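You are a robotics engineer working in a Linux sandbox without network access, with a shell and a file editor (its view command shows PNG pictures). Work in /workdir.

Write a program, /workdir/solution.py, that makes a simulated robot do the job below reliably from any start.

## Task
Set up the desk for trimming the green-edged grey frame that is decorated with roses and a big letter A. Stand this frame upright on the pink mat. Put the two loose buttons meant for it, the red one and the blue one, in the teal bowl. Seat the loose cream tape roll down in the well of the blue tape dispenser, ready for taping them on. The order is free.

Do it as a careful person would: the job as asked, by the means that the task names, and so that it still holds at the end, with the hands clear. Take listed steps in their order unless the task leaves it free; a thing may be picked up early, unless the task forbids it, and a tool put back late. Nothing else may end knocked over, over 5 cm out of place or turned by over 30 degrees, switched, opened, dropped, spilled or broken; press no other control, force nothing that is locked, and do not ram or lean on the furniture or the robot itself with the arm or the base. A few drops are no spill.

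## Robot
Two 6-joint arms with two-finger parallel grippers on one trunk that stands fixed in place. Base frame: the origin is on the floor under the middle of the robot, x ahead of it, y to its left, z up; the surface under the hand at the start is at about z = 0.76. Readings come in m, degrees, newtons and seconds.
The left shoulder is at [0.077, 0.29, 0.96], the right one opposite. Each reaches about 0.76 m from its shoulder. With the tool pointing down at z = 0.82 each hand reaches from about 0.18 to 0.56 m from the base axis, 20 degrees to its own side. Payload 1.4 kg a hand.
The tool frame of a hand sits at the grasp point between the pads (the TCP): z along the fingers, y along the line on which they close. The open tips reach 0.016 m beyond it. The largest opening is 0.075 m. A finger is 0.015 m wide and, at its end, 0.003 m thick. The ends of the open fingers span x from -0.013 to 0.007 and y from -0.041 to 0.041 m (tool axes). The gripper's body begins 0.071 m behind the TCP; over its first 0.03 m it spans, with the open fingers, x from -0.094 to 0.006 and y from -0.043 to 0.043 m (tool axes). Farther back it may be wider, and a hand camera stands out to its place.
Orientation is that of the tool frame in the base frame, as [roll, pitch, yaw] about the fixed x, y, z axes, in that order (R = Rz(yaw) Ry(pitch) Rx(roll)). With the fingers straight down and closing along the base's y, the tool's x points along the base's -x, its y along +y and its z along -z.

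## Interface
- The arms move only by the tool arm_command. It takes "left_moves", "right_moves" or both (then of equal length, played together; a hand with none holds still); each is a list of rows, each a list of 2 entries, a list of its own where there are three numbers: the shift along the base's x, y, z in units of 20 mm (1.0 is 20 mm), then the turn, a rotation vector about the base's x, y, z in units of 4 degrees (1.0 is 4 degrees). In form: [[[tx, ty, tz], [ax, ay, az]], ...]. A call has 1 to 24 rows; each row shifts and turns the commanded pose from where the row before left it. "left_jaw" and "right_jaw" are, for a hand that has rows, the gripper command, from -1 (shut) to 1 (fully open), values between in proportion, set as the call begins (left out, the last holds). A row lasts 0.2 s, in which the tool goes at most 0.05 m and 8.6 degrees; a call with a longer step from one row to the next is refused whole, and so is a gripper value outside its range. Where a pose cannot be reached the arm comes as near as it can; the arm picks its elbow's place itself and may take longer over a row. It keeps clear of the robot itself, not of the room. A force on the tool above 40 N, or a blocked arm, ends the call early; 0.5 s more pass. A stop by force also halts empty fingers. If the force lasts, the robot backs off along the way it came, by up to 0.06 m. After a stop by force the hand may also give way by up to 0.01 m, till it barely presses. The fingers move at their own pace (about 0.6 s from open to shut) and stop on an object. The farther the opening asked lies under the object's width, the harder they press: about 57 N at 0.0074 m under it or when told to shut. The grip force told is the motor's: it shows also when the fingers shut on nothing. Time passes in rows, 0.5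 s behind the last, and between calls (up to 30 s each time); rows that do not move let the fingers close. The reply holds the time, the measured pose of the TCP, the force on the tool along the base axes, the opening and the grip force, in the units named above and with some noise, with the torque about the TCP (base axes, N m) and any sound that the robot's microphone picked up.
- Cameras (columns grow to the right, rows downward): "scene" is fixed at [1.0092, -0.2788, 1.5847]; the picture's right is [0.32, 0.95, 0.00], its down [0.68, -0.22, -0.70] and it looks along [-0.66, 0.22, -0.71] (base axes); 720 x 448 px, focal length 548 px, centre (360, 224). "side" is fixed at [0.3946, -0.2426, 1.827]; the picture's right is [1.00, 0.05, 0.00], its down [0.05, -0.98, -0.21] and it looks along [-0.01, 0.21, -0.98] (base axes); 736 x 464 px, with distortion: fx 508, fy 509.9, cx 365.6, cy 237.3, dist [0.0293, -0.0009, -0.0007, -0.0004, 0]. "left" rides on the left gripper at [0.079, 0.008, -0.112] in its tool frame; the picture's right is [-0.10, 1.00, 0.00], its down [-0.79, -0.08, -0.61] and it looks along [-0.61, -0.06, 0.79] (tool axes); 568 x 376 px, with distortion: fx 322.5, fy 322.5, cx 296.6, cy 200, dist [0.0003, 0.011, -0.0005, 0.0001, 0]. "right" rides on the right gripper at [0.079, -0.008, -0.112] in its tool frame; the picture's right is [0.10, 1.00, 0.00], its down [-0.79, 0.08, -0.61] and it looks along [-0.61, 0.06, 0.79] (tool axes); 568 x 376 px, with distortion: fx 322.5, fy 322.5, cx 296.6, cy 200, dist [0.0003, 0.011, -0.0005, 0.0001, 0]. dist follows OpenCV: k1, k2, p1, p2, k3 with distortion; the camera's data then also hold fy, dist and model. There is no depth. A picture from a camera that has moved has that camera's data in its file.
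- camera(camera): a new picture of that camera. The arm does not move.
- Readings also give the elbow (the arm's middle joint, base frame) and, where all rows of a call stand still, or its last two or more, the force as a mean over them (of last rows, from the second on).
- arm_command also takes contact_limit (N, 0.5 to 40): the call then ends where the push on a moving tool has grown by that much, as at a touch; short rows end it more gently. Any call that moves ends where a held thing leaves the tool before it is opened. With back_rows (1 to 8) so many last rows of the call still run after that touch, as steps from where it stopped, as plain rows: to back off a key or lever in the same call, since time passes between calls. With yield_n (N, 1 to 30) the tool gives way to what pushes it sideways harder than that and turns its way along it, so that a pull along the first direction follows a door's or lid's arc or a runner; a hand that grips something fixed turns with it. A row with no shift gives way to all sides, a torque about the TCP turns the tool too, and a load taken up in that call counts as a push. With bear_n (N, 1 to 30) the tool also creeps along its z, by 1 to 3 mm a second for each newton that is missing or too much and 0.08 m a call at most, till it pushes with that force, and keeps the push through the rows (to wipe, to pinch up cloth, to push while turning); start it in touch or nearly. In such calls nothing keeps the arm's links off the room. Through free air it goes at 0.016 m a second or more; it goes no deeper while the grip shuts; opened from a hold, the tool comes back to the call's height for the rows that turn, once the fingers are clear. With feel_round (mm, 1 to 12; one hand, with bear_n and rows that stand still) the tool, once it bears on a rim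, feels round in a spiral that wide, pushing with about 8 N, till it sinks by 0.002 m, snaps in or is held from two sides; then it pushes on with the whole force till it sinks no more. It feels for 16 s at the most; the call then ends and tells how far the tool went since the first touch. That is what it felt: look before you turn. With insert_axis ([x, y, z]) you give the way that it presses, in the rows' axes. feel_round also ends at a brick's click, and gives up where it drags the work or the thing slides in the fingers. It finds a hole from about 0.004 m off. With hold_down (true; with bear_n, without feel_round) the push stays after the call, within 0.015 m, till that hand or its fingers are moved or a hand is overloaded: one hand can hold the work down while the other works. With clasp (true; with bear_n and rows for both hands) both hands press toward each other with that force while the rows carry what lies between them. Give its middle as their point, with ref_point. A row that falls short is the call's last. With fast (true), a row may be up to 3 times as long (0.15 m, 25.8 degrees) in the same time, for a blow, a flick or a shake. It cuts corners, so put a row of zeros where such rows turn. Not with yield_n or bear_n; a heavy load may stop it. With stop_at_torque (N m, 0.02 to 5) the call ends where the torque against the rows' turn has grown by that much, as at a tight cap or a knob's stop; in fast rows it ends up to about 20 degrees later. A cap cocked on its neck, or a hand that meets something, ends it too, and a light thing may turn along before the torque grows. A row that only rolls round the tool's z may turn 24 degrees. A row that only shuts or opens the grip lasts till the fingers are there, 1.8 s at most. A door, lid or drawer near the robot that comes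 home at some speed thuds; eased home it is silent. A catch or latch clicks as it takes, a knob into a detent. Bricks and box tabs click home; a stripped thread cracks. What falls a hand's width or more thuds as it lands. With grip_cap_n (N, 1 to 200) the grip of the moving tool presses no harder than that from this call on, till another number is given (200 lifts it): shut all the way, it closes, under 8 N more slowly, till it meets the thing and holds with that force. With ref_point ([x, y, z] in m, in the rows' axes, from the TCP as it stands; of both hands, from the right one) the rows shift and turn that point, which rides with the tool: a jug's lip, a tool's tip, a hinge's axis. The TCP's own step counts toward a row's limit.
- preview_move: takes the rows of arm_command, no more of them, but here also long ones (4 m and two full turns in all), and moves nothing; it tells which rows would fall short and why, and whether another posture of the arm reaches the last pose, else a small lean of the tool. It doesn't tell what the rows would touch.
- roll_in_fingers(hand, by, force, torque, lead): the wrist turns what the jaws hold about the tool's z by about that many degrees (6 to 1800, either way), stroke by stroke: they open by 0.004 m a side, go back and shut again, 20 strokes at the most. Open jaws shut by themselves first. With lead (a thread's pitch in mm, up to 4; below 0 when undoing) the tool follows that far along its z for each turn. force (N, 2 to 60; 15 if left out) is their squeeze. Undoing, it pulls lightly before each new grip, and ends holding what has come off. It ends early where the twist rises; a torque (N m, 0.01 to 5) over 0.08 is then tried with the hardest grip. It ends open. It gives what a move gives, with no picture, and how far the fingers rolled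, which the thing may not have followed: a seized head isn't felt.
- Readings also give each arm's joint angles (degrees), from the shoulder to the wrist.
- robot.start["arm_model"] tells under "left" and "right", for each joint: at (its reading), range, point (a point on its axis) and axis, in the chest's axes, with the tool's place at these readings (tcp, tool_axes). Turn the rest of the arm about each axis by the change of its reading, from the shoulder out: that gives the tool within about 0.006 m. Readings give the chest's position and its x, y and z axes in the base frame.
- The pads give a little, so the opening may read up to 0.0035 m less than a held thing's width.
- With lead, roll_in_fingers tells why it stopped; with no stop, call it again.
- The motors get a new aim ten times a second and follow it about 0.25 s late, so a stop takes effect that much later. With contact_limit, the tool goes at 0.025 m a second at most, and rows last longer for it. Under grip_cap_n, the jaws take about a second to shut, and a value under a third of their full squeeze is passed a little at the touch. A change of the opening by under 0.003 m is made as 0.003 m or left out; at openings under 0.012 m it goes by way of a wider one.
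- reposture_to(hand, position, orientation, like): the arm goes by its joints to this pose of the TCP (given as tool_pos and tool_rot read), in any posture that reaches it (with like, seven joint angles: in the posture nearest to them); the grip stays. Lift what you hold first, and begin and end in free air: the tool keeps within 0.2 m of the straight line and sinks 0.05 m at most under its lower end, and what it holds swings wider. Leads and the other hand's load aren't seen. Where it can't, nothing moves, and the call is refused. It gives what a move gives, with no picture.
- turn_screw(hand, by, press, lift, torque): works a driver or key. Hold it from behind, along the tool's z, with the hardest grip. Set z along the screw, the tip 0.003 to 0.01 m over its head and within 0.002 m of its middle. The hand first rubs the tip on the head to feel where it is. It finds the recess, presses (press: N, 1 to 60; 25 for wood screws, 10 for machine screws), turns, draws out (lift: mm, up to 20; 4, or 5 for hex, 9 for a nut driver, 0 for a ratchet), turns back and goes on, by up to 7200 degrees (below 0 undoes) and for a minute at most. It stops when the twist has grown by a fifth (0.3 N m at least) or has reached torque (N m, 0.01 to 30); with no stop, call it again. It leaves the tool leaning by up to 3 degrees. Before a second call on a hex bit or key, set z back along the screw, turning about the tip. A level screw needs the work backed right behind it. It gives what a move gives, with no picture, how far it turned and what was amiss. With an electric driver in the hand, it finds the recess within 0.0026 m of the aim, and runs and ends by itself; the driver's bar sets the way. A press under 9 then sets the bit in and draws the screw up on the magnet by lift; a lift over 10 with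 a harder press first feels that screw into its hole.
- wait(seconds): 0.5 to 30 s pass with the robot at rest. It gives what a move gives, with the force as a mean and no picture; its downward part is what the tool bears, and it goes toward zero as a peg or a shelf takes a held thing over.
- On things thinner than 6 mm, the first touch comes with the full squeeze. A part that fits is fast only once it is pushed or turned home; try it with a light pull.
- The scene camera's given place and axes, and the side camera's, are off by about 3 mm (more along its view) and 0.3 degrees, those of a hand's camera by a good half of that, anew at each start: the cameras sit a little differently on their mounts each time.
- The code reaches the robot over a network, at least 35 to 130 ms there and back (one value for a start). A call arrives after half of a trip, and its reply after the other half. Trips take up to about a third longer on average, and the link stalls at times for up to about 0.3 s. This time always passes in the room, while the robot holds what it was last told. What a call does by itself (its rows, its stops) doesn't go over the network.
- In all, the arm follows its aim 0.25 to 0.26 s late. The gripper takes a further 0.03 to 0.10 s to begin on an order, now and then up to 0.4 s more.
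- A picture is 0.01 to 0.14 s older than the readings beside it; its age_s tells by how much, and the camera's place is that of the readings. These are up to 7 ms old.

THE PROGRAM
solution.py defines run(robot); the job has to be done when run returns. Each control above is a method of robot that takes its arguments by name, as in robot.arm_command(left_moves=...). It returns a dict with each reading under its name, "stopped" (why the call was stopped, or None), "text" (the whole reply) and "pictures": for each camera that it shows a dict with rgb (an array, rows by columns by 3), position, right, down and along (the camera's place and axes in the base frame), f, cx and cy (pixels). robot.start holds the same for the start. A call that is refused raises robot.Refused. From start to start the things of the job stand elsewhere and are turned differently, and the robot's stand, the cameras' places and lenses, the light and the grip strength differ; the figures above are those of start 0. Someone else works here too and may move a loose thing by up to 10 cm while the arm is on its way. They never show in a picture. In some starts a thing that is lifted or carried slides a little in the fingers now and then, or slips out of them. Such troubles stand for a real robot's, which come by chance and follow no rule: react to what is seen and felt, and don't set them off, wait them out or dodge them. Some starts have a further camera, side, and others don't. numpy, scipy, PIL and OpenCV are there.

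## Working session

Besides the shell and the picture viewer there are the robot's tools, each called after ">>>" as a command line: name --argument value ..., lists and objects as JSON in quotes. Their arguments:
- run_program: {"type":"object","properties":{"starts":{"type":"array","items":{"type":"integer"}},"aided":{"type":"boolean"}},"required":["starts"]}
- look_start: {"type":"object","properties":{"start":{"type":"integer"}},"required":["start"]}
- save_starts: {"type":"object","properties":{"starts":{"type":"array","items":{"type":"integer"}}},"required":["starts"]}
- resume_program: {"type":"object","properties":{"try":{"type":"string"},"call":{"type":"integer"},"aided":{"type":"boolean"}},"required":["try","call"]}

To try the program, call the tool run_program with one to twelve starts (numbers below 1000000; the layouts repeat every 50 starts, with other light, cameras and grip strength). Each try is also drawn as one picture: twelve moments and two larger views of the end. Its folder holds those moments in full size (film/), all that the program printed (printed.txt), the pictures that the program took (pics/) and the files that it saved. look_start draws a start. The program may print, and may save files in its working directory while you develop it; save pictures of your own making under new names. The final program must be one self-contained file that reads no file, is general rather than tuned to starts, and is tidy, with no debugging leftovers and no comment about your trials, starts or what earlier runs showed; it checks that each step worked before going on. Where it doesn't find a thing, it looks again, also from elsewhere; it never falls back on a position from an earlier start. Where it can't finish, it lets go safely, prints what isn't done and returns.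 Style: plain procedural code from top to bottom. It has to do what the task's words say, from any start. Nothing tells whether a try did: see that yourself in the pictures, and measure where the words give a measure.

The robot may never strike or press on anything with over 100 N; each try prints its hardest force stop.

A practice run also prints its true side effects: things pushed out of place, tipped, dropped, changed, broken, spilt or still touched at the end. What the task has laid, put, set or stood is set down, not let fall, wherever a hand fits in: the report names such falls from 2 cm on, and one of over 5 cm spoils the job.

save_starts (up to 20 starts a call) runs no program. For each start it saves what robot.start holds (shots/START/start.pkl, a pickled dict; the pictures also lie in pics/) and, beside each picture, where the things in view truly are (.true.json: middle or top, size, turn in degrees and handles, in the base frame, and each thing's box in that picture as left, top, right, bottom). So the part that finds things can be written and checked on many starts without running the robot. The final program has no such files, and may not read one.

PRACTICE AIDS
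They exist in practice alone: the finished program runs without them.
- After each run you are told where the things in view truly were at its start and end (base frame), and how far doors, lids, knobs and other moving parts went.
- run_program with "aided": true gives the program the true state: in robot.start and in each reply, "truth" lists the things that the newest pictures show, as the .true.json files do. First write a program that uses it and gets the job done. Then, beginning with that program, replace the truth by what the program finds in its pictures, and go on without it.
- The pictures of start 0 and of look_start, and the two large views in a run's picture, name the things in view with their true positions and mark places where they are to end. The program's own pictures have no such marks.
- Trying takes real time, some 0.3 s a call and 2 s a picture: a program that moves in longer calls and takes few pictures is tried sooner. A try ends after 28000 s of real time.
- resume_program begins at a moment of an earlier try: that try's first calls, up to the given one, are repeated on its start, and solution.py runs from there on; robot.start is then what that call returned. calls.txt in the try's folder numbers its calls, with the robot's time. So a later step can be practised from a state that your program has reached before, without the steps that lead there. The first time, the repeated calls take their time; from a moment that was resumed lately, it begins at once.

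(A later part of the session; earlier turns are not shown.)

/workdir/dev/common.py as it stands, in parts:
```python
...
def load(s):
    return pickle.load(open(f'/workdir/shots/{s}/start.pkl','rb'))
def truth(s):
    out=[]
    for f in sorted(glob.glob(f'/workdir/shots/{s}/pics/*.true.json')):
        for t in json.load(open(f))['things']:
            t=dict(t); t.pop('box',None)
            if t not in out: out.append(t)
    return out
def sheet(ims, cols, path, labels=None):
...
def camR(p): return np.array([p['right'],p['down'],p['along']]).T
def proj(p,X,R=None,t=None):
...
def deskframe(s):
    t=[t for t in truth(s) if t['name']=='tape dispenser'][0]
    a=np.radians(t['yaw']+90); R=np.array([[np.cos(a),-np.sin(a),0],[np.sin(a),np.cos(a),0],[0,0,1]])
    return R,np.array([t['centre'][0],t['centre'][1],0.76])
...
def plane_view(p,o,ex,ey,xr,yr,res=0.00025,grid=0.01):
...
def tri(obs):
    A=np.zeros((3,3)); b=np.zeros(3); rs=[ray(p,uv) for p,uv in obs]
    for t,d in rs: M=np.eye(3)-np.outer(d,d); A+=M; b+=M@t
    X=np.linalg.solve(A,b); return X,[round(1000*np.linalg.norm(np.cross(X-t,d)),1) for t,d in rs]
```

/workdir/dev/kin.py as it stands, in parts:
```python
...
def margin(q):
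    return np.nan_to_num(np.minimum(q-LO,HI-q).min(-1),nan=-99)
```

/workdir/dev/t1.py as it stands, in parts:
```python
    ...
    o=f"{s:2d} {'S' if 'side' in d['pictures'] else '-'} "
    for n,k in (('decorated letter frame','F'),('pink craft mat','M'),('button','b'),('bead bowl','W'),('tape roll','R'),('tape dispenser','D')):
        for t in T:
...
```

View /workdir/tmp/s.png

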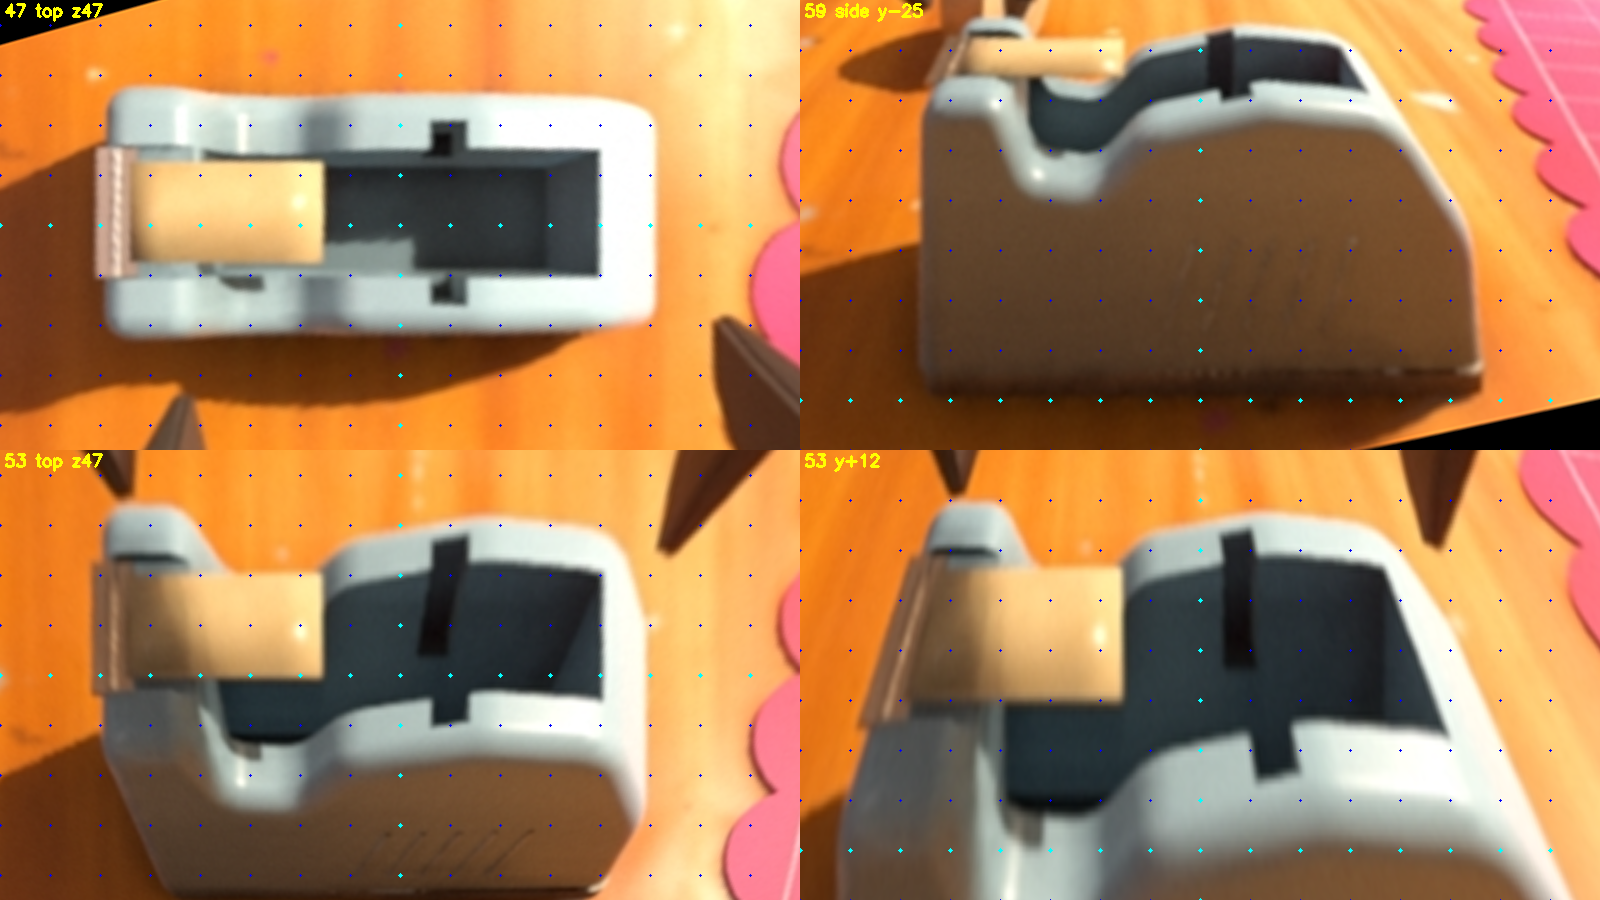

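```bash
cd /workdir/dev; cat > t7.py <<'EOF'
from common import *
np.set_printoptions(precision=1,suppress=True)
V=pickle.load(open('/workdir/tmp/006_start4_reg.pkl','rb'))
ks=[47,50,53,56,59,62,65,35,38,41,74,77]
def o(x,y):
    k=ks[int(y//352)*4+int(x//448)]; return V[k],((x%448+0.5)/1.6-0.5+160,(y%352+0.5)/1.6-0.5)
D=np.array([0.5,-0.06,0.76])
for n,pts in {'well end -y':[(305,225),(627,272),(988,173),(1610,21)],'well end +y':[(325,158),(686,265),(1002,235),(1555,34)],
 'strip -y':[(168,182),(613,158),(1152,184),(1646,157)],'strip +y':[(179,126),(669,152),(1152,230),(1604,166)]}.items():
    X,e=tri([o(*p) for p in pts]); print(n,(X-D)*1000,np.array(e))
D=D+[0.0016,0.0023,0]
ims=[plane_view(V[47],D+[0,0,0.055],[1,0,0],[0,1,0],(-0.07,0.07),(-0.035,0.035),0.0002,0.005),
 plane_view(V[53],D+[0,0.012,0],[1,0,0],[0,0,1],(-0.07,0.07),(0.0,0.07),0.0002,0.005)]
T=np.array([0.434,0.071,0.7855])+[0.0016,0.0023,0]; a=np.radians(157); ax=np.array([np.cos(a),np.sin(a),0]); bx=np.array([-np.sin(a),np.cos(a),0])
ims+=[plane_view(V[35],T,bx,-ax,(-0.07,0.07),(-0.035,0.035),0.0002,0.005),plane_view(V[38],T+0.0095*ax,bx,[0,0,1],(-0.07,0.07),(-0.035,0.035),0.0002,0.005)]
sheet(ims,2,'/workdir/tmp/s.png',['47 top z55','53 y+12','roll','roll face'])
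ims=[cv2.resize(V[k]['rgb'][y:y+220,x:x+280],None,fx=2.5,fy=2.5,interpolation=cv2.INTER_CUBIC) for k,x,y in ((2,130,0),(5,280,0),(8,230,0),(11,150,50))]
sheet(ims,2,'/workdir/tmp/s2.png')
EOF
python3 t7.py
```

```text
well end -y [37.3 -9.9 54.6] [0.5 0.4 0.1 0.3]
well end +y [37.1 14.4 56.4] [0.5 1.  0.7 0.2]
strip -y [-15.4  -7.   56.9] [0.7 0.5 0.3 0.7]
strip +y [-15.   11.7  57.4] [0.4 0.1 0.9 0.9]
```

View /workdir/tmp/s.png

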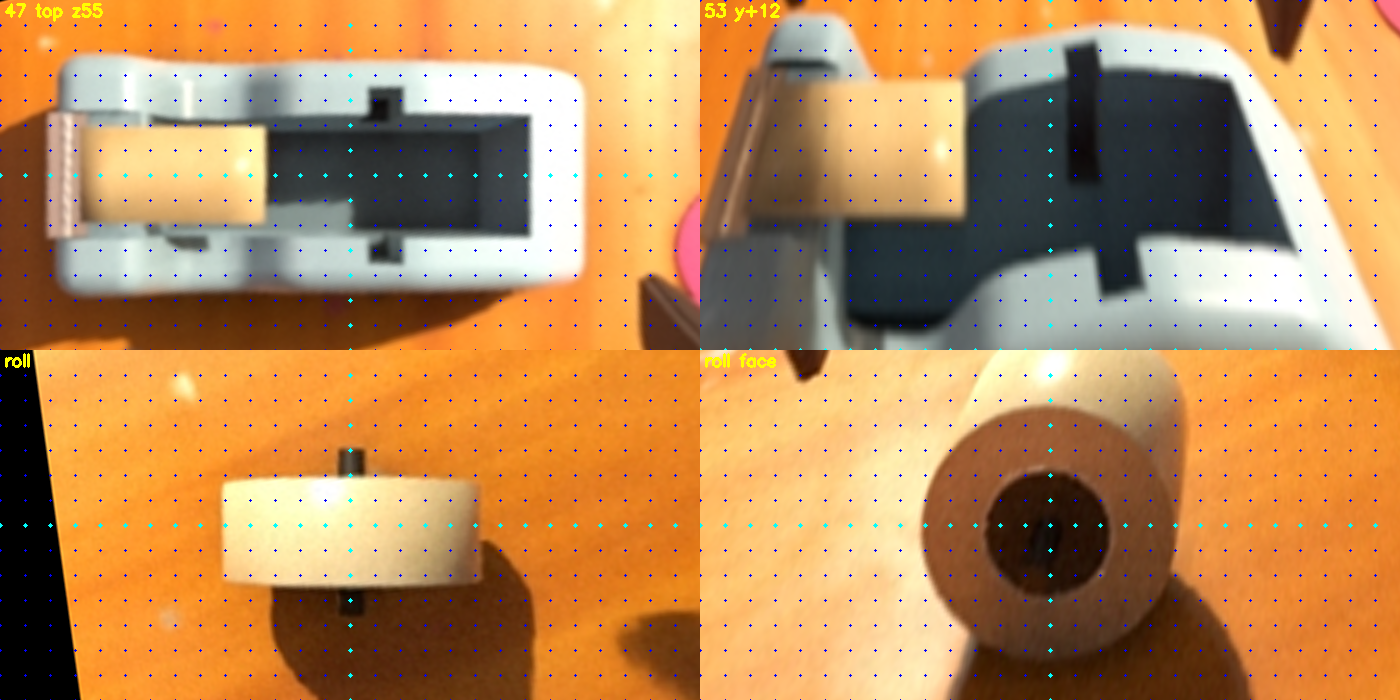

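View /workdir/tmp/s2.png

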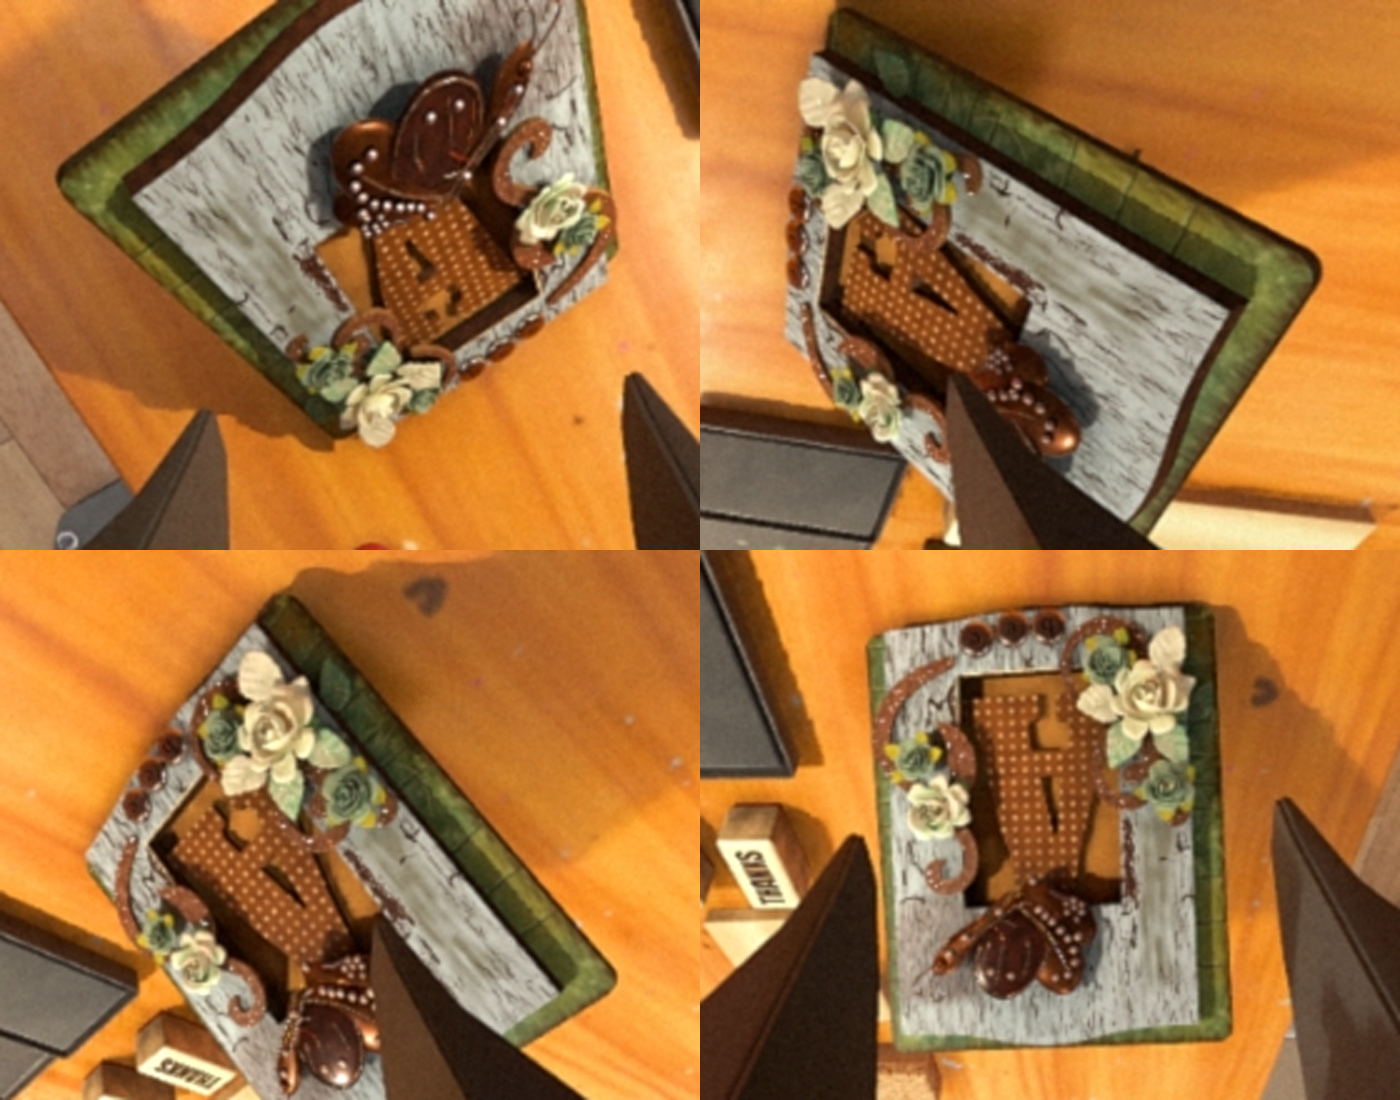

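```bash
cd /workdir/dev; cat > t8.py <<'EOF'
from common import *
np.set_printoptions(precision=1,suppress=True)
V=pickle.load(open('/workdir/tmp/006_start4_reg.pkl','rb'))
cr=((2,130,0),(5,280,0),(8,230,0),(11,150,50))
def o(x,y):
    k,x0,y0=cr[int(y//550)*2+int(x//700)]; return V[k],((x%700+0.5)/2.5-0.5+x0,(y%550+0.5)/2.5-0.5+y0)
a=np.radians(5); A=np.array([[np.cos(a),np.sin(a),0],[-np.sin(a),np.cos(a),0],[0,0,1]])
C=np.array([0.45,0.364,0.76]); out={}
for n,pts in {'greenTL':[(1318,265),(616,975),(1230,1038)],'greyTL':[(1230,308),(560,993),(1198,1028)],'greyBL':[(812,53),(257,622),(1185,603)],
 'greyBR':[(784,338),(86,855),(884,630)],'greenBL':[(836,8),(287,590),(1213,603)],'winBR':[(815,308),(147,845),(960,675)],'rose':[(843,152),(277,727),(1150,692)]}.items():
    X,e=tri([o(*p) for p in pts]); out[n]=A@(X-C); print(n,out[n]*1000,np.array(e))
d=out['greyTL']-out['greyBL']; print('lean',np.degrees(np.arctan2(d[1],d[2])),np.linalg.norm(d))
# backs and sides from the fixed cameras
ims=[];L=[]
for s in range(40):
    F=[t for t in truth(s) if t['name']=='decorated letter frame'][0]
    for c in ('scene','left','right'):
        p=load(s)['pictures'][c]; a=np.radians(F['yaw']); back=np.array([-np.sin(a),np.cos(a),0]); v=p['position']-F['centre']; dist=np.linalg.norm(v); v/=dist
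        uv=proj(p,np.array([F['centre']]))[0]; r=int(0.11*p['f']/dist)
        if v@back>0.42 and r*0.6<uv[0]<p['rgb'].shape[1]-r*0.6 and r*0.6<uv[1]<p['rgb'].shape[0]-r*0.6:
            ims.append(cv2.resize(cv2.getRectSubPix(p['rgb'],(2*r,2*r),tuple(uv)),(300,300),interpolation=cv2.INTER_CUBIC)); L.append(f'{s}{c}')
sheet(ims[:18],6,'/workdir/tmp/s.png',L); print(L)
EOF
python3 t8.py
```

```text
greenTL [-67.2  61.8 131.2] [0.6 1.4 0.9]
greyTL [-54.7  49.3 132.9] [0.6 0.6 1. ]
greyBL [-57.3 -51.1   8.9] [0.9 0.9 1.5]
greyBR [ 59.1 -53.    9.2] [1.  0.5 0.9]
greenBL [-68.5 -44.9   0.7] [1.1 0.6 1.5]
winBR [ 29.9 -41.4  26.2] [0.9 0.3 1.1]
rose [-42.6 -38.2  42.5] [1.9 1.5 1.2]
lean 38.9774892575016 0.15953594708141633
['4left', '5left', '6left', '7scene', '9left', '14left', '16scene', '18scene', '20scene', '22left', '25left', '29left', '31right', '33scene', '35left', '37scene', '38scene']
```

View /workdir/tmp/s.png

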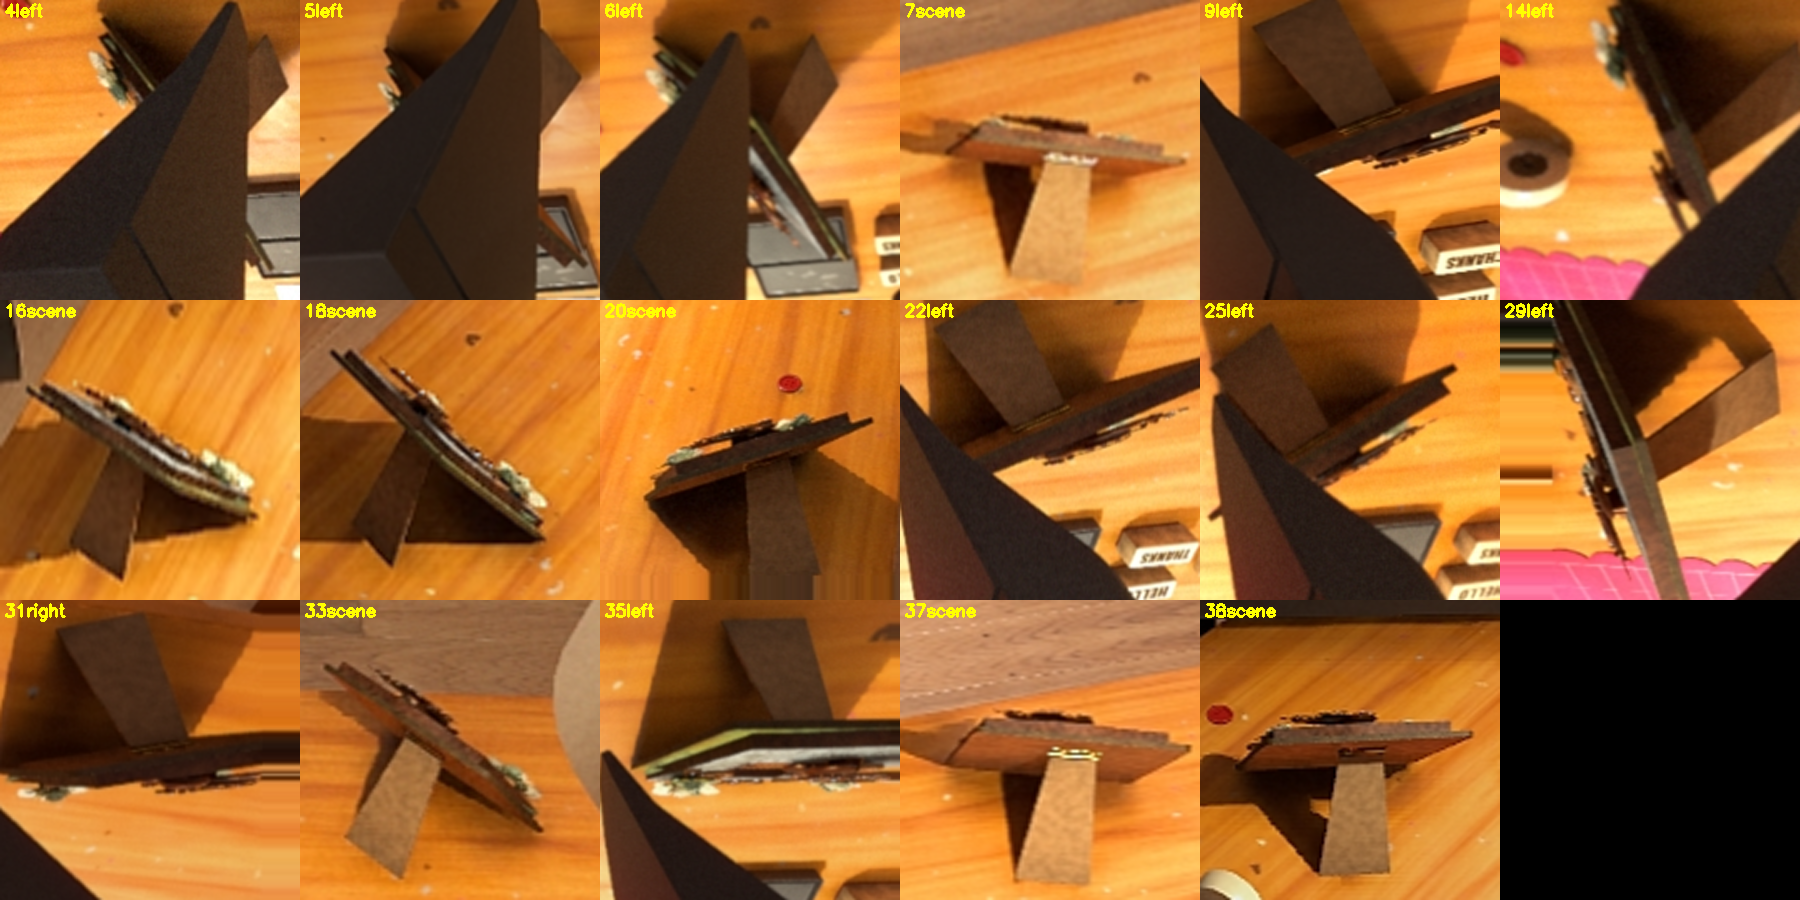

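```bash
cd /workdir/dev; cat > t9.py <<'EOF'
from common import *; from kin import *
st,LOG,MOV=pickle.load(open('/workdir/runs/006_start4/log.pkl','rb'))
V=pickle.load(open('/workdir/tmp/006_start4_reg.pkl','rb'))
res=0.003
xs=np.arange(-0.13,0.13,res); ys=np.arange(-0.1,0.1,res); zs=np.arange(-0.3,0.03,res)
G=np.stack(np.meshgrid(xs,ys,zs,indexing='ij'),-1).reshape(-1,3)
ims=[]
for h in ('right',):
    p=st['pictures'][h]; P=np.array(st[h+'_tool_pos']); R=Rot.from_euler('xyz',st[h+'_tool_rot'],degrees=True).as_matrix()
    cR=R.T@camR(p); ct=R.T@(p['position']-P); print(cR.T.round(4),ct.round(4))
    votes=np.zeros(len(G))
    for k,v in V.items():
        if v['cam']!=h or v['qual']<0.3 or v['tag']=='rep': continue
        Rt=v['R']@cR.T; Pt=v['t']-Rt@ct
        for p,X,Rr,tt in ((LOG[k+1][2],G@Rt.T+Pt,None,None),(v,G@Rt.T+Pt,v['R'],v['t']),(LOG[k+2][2],G@Rt.T+Pt+[-0.005,0,0],None,None)):
            f=p['rgb'].astype(float); m=(f[...,0]>125)&(f[...,0]>1.25*f[...,2])|(f[...,1]>1.15*f[...,0])&(f[...,1]>80)
            m=cv2.erode(m.astype(np.uint8),np.ones((2,2),np.uint8))
            uv=np.rint(proj(p,X,Rr,tt)).astype(int); ok=(uv[:,0]>=0)&(uv[:,0]<m.shape[1])&(uv[:,1]>=0)&(uv[:,1]<m.shape[0])
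            votes[ok]+=m[uv[ok,1],uv[ok,0]]*(0.3 if p is v else 1)
    S=(votes<2).reshape(len(xs),len(ys),len(zs))
    def show(a,ex,ey):
        im=cv2.resize((a/a.max()*200+55*(a>0)).astype(np.uint8),None,fx=6,fy=6,interpolation=cv2.INTER_NEAREST); im=np.dstack([im]*3)
        for i in np.arange(-0.3,0.3,0.02):
            for j in np.arange(-0.3,0.3,0.02):
                cv2.circle(im,(int((j-ey[0])/res*6+3),int((i-ex[0])/res*6+3)),2,(255,0,0) if abs(i)<1e-6 or abs(j)<1e-6 else (0,160,255),-1)
        return im
    ims+=[show(S.sum(1).T,zs,xs),show(S.sum(0).T,zs,ys),show(S[:,:,(zs>-0.1)&(zs<-0.07)].sum(2).T,ys,xs)]
sheet(ims,3,'/workdir/tmp/s.png',['x right, z down','y right, z down','x right y down'])
EOF
python3 t9.py
```

```text
[[ 0.0985  0.9952 -0.0036]
 [-0.7876  0.0757 -0.6116]
 [-0.6083  0.063   0.7913]] [ 0.0783 -0.0075 -0.1132]
```

View /workdir/tmp/s.png

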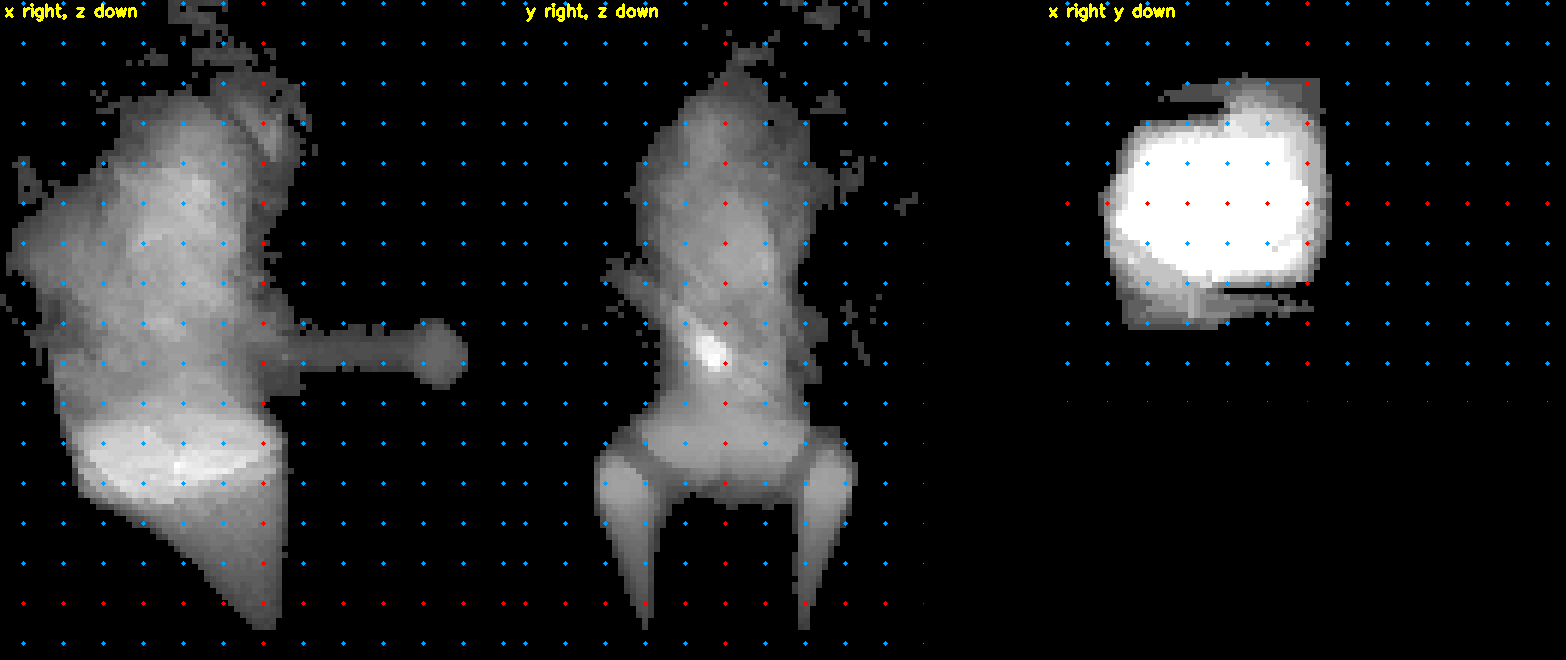

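```bash
cd /workdir/dev; cat > t10.py <<'EOF'
from common import *; from kin import *
LEAN=np.radians(39); s_=np.array([0,np.sin(LEAN),np.cos(LEAN)]); n_=np.array([0,-np.cos(LEAN),np.sin(LEAN)]); ex=np.array([1.,0,0])
def pl(x,s,n): return np.array([0,-0.047,0])+x*ex+s*s_+n*n_
def Rz(a):
    a=np.asarray(a,float); c,s=np.cos(a),np.sin(a); o=np.zeros_like(a)
    return np.stack([np.stack([c,-s,o],-1),np.stack([s,c,o],-1),np.stack([o,o,o+1],-1)],-2)
HP=np.array([(0,.03,.016),(0,-.03,.016),(.01,.05,-.07),(.01,-.05,-.07),(-.097,.05,-.06),(-.097,-.05,-.06),(-.097,.045,-.095),(-.097,-.045,-.095),(.103,0,-.124),(.087,.016,-.124),(.087,-.016,-.124),(-.044,0,-.2)])
G=[]
for th in range(-90,91,15):
    t=np.radians(th); z=-np.cos(t)*s_+np.sin(t)*ex
    for x in ([-0.045,0.048] if abs(th)<=15 else [-0.047 if th>0 else 0.05]):
        for fl in (1,-1):
            y=fl*n_; R=np.column_stack([np.cross(y,z),y,z]); P=pl(x,0.152,0.0055)
            if (P+HP@R.T)[:,2].min()>0.012: G.append((th,x,fl,P,R))
GP=np.array([g[3] for g in G]); GR=np.array([g[4] for g in G])
foot=np.array([[-0.069,-0.047,0],[0.069,-0.047,0],[-0.023,0.062,0],[0.023,0.062,0]])
def feas(h,pos,yaw):
    A=Rz(yaw); P=pos[:,None]+np.einsum('nij,gj->ngi',A,GP); R=np.einsum('nij,gjk->ngik',A,GR)
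    m=np.inf
    for d in (0*P,P*0+[0,0,0.035],-0.04*R[...,2]):
        q=ik(h,P+d,R); q2=q.copy(); q2[...,2]-=18; m=np.minimum(m,margin(q2))
    return m
for s in range(40):
    T={t['name']:t for t in truth(s)}; M=T['pink craft mat']; F=T['decorated letter frame']
    u,v,a=np.meshgrid(np.arange(-0.09,0.091,0.01),np.arange(-0.05,0.02,0.005),np.radians(np.arange(0,360,10)),indexing='ij')
    c=np.stack([u,v,0*u],-1).reshape(-1,3); a=a.ravel(); fp=c[:,None]+np.einsum('nij,kj->nki',Rz(a),foot)
    ok=(np.abs(fp[...,0])<0.125).all(1)&(fp[...,1]>-0.078).all(1)&(fp[...,1]<0.055).all(1)&(np.hypot(c[:,0]-0.039,c[:,1]-0.045)>0.085)
    A=Rz(np.radians(M['yaw'])); c=c[ok]@A.T+M['centre']; a=a[ok]+np.radians(M['yaw'])
    ys=np.radians(np.arange(-180,180,15)); ys=np.r_[ys,np.radians(F['yaw'])]; res={}
    for h in SIDE:
        dst=feas(h,c,a).max(0); src=feas(h,np.tile(np.r_[F['centre'][:2],0.76],(len(ys),1)),ys)
        res[h]=(np.minimum(src,dst).max(1)>3,src.max(1)>3,(dst>3).sum())
    row=''.join('B' if l and r else 'L' if l else 'R' if r else 'l' if a else 'r' if b else '.' for l,r,a,b in zip(res['left'][0],res['right'][0],res['left'][1],res['right'][1]))
    print(f"{s:2d} {row[:-1]} {row[-1]} yaw {F['yaw']:5.0f} dst {res['left'][2]} {res['right'][2]}")
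print(len(G))
EOF
python3 t10.py
```

```text
 0 BBBRRRRRLLLLLBBBBBBBBBBB B yaw    79 dst 25 20
 1 BBBRRRRRLLLLBBBBBBBBBBBB B yaw  -179 dst 27 14
 2 BBBBRRRR.LLLLLBBBBBBBBBB B yaw    98 dst 27 13
 3 BBBBRRR..LLLLLBBBBBBBBLB L yaw   154 dst 25 11
 4 BBBBRRR..LLLLLBBBBBBBBLB L yaw     5 dst 21 13
 5 RRRRRR..lLllllRRRRRRRRlR R yaw    19 dst 1 12
 6 LBBBBR....LLLLLBBBBBBLLL L yaw    13 dst 25 11
 7 BBBRRRRRLLLLBBBBBBBBBBBB R yaw  -117 dst 27 14
 8 BLLrrRRRLLLLLLLLLLLLLLLL L yaw   -30 dst 22 1
 9 BBBRRRR..LLLLBBBBBBBBBBB B yaw   105 dst 12 17
10 BBBRRRR.lLLLLBBBBBBBBBBB R yaw  -105 dst 21 13
11 LrrrrrlBLLLLLLLLLLLLLLLL L yaw    43 dst 22 1
12 BBBRRRRLLLLBBBBBBBBBBBBB B yaw   103 dst 21 13
13 BBBBBRR...LLLLLBBBBBBBLL L yaw    27 dst 27 13
14 BBBRRRRRLLLLBBBBBBBBBBBB L yaw    -5 dst 12 17
15 BBBRRRRRlLLLLBBBBBBBBBBB B yaw    29 dst 28 17
16 BBRRRRRRLLLLBBBBBBBBBBBB B yaw   163 dst 21 13
17 BRRRRRRBLLLLLBLLLLLLLLLL L yaw   -28 dst 19 3
18 BBBRRRRRLLLLBBBBBBBBBBBB B yaw   158 dst 27 14
19 BBBBRRRRlLLLLBBBBBBBBBBB B yaw  -143 dst 27 13
20 BBBBRRRR.LLLLBBBBBBBBBBB B yaw    30 dst 25 20
21 BBBBRRR..LLLLLBBBBBBBBBB L yaw   -29 dst 27 14
22 BBBRRRRRLLLLLBBBBBBBBBBB B yaw   113 dst 12 17
23 LLrrrrrLLLLLLLLLLLLLLLLL L yaw    94 dst 20 0
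24 BBBBRR...lLLLLLBBBBBBLLL L yaw    21 dst 25 11
25 BBBRRRRRlLLLLBBBBBBBBBBB B yaw   127 dst 27 14
26 BBBBRRRRRLLLLBBBBBBBBBBB B yaw    67 dst 27 14
27 BBBBRRR..LLLLLBBBBBBBBBB B yaw   173 dst 27 13
28 BBBBRRR..LLLLLBBBBBBBBLB B yaw    37 dst 12 17
29 BBBRRRRRLLLLBBBBBBBBBBBB L yaw   -19 dst 27 14
30 BBBRRRR.LLLLBBBBBBBBBBBB R yaw   -88 dst 21 13
31 BBRRRRRBLLLLLBBBBBBBBBBB B yaw   112 dst 21 13
32 BBBRRRRRlLLLLBBBBBBBBBBB B yaw    98 dst 12 17
33 BBBRRRR.lLLLLBBBBBBBBBBB R yaw  -137 dst 25 11
34 BBBRRRRRRLLLLBBBBBBBBBBB B yaw    18 dst 27 14
35 BBBRRRRRLLLLLBBBBBBBBBBB B yaw    87 dst 25 20
36 BBBBBRRR..LLLLBBBBBBBBBB L yaw     2 dst 28 14
37 BBBRRRRRLLLLBBBBBBBBBBBB R yaw  -112 dst 12 17
38 BBRRRRRBLLLLLBBBBBBBBBBB R yaw   -88 dst 23 10
39 BBBRRRRRLLLLLBBBBBBBBBBB L yaw   -42 dst 21 13
32
```

```bash
cd /workdir/dev; cat > t11.py <<'EOF'
from common import *
from t10h import *
rng=np.random.default_rng(0)
cols={'desk':(255,160,0),'red':(255,0,0),'blue':(0,60,255),'teal':(0,255,200),'pink':(255,80,200),'disp':(150,200,255),'grey':(200,200,200),'green':(60,200,0),'roll':(255,255,120)}
im=np.zeros((700,1500,3),np.uint8); allp={k:[] for k in cols}
for s in range(40):
    T=truth(s); d=load(s); N={t['name']:t for t in T}; bs=[t for t in T if t['name']=='button']
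    for c in ('scene','side'):
        p=d['pictures'][c]; rgb=cv2.GaussianBlur(p['rgb'].astype(np.float32),(0,0),0.6)
        def samp(X,sh=0):
            uv=np.rint(proj(p,np.array(X))+sh).astype(int); ok=(uv[:,0]>=0)&(uv[:,0]<rgb.shape[1])&(uv[:,1]>=0)&(uv[:,1]<rgb.shape[0]); return rgb[uv[ok,1],uv[ok,0]]
        # picture offset from the two buttons
        sh=[]
        for b in bs:
            u=proj(p,np.array([b['centre']]))[0]; pa=cv2.getRectSubPix(rgb,(17,17),tuple(u)); m=(pa[...,1]<0.33*pa[...,0])&(pa[...,0]>90)|(pa[...,2]>pa[...,0]*1.1)
            if 25<m.sum()<150:
                yy,xx=np.nonzero(m); sh.append([xx.mean()-8,yy.mean()-8]); v=pa[m]; allp['red' if v[:,0].mean()>v[:,2].mean() else 'blue']+=list(v[::6])
        if not sh: continue
        sh=np.mean(sh,0); A,o=deskframe(s)
        allp['desk']+=list(samp(np.c_[rng.uniform(-0.2,0.1,40),rng.uniform(-0.3,0.3,40),np.zeros(40)]@A.T+o,sh))
        allp['teal']+=list(samp(np.c_[rng.uniform(-0.03,0.03,(15,2)),np.full(15,0.023)]+N['bead bowl']['centre'],sh))
        allp['pink']+=list(samp(np.c_[rng.uniform(-0.06,0.03,15),rng.uniform(-0.02,0.1,15),np.zeros(15)]@A.T+N['pink craft mat']['centre'],sh))
        allp['disp']+=list(samp(np.array([[x,y,0.055] for x in (0,0.015,0.03) for y in (-0.018,0.018)]+[[0.042,0,0.05]])@A.T+o,sh))
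        F=N['decorated letter frame']; B=Rz(np.radians(F['yaw'])); Fo=np.r_[F['centre'][:2],0.76]; v=p['position']-Fo
        if (B@n_)@v/np.linalg.norm(v)>0.4:
            allp['grey']+=list(samp(np.array([pl(x,t,0.011) for x in (-0.048,-0.04,0.05) for t in (0.11,0.13,0.15)])@B.T+Fo,sh))
            sd=np.sign(B[:,0]@v); allp['green']+=list(samp(np.array([pl(sd*0.064,t,0.004) for t in np.linspace(0.05,0.16,9)])@B.T+Fo,sh))
        Rr=N['tape roll']; B=Rz(np.radians(Rr['yaw'])); v=B.T@(p['position']-Rr['centre']); a0=np.arctan2(v[1],v[2])
        allp['roll']+=list(samp(np.array([[0,0.0255*np.sin(a),0.0255*np.cos(a)] for a in a0+np.linspace(-1,1,9)])@B.T+Rr['centre'],sh))
for k,v in allp.items():
    v=np.array(v)+8; a=np.log(v[:,0]/v[:,1]); b=np.log(v[:,2]/v[:,1]); l=v.mean(1)
    print(k,len(v),'r/g',np.percentile(a,[5,25,50,75,95]).round(2),'b/g',np.percentile(b,[5,25,50,75,95]).round(2),'g',np.percentile(v[:,1]-8,[5,50,95]).round())
    for x,y in zip(a,b): cv2.circle(im,(int(500+x*400),int(380-y*250)),1,cols[k],-1)
for x in np.arange(-1,2.5,0.5):
    for y in np.arange(-1.5,1.6,0.5): cv2.putText(im,f'+{x:.1f},{y:.1f}',(int(500+x*400)-5,int(380-y*250)+4),0,0.35,(255,255,255),1)
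cv2.imwrite('/workdir/tmp/s.png',im[:,:,::-1])
p0,p1=load(0)['pictures']['scene'],load(1)['pictures']['scene']; sd=load(0)['pictures']['side']
print(tri([(p0,(147,209)),(p1,(872-720,172)),(sd,(234,452))]), tri([(p0,(539,127)),(p1,(1307-720,127))]),tri([(p0,(150,231)),(p1,(875-720,194))]),tri([(p0,(138,137)),(p1,(878-720,97)),(sd,(96,448))]))
EOF
sed -n 1,7p t10.py > t10h.py; python3 t11.py
```

```text
desk 3193 r/g [-0.14  0.39  0.52  0.57  0.65] b/g [-1.31 -1.12 -0.95 -0.67 -0.12] g [ 41. 118. 184.]
red 649 r/g [1.04 1.12 1.21 1.33 1.49] b/g [-0.96 -0.69 -0.52 -0.4  -0.22] g [27. 44. 66.]
blue 603 r/g [-0.38 -0.17 -0.07  0.03  0.1 ] b/g [0.19 0.26 0.33 0.39 0.46] g [ 47.  67. 128.]
teal 1200 r/g [-0.25 -0.21 -0.17 -0.13 -0.03] b/g [-0.24 -0.21 -0.18 -0.16 -0.1 ] g [ 69. 136. 193.]
pink 1200 r/g [0.34 0.56 0.69 0.82 1.01] b/g [0.09 0.13 0.18 0.24 0.32] g [ 85. 120. 170.]
disp 560 r/g [-0.14 -0.1  -0.07 -0.05  0.03] b/g [-0.09 -0.05 -0.03 -0.01  0.  ] g [155. 200. 253.]
grey 567 r/g [0.01 0.04 0.08 0.14 0.31] b/g [-0.26 -0.17 -0.14 -0.11 -0.07] g [ 32. 132. 202.]
green 567 r/g [-0.04  0.02  0.08  0.17  0.29] b/g [-0.85 -0.69 -0.59 -0.49 -0.26] g [ 27. 100. 161.]
roll 720 r/g [0.   0.06 0.14 0.19 0.33] b/g [-0.44 -0.37 -0.33 -0.28 -0.08] g [ 92. 201. 254.]
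(array([ 0.16794355, -0.43081085,  0.85807377]), [np.float64(3.8), np.float64(3.8), np.float64(7.1)]) (array([0.15763605, 0.43381054, 0.84739803]), [np.float64(0.3), np.float64(0.3)]) (array([ 0.15685106, -0.43873918,  0.79159047]), [np.float64(0.0), np.float64(0.0)]) (array([-0.08064433, -0.43728663,  0.85551839]), [np.float64(3.6), np.float64(2.7), np.float64(6.3)])
```

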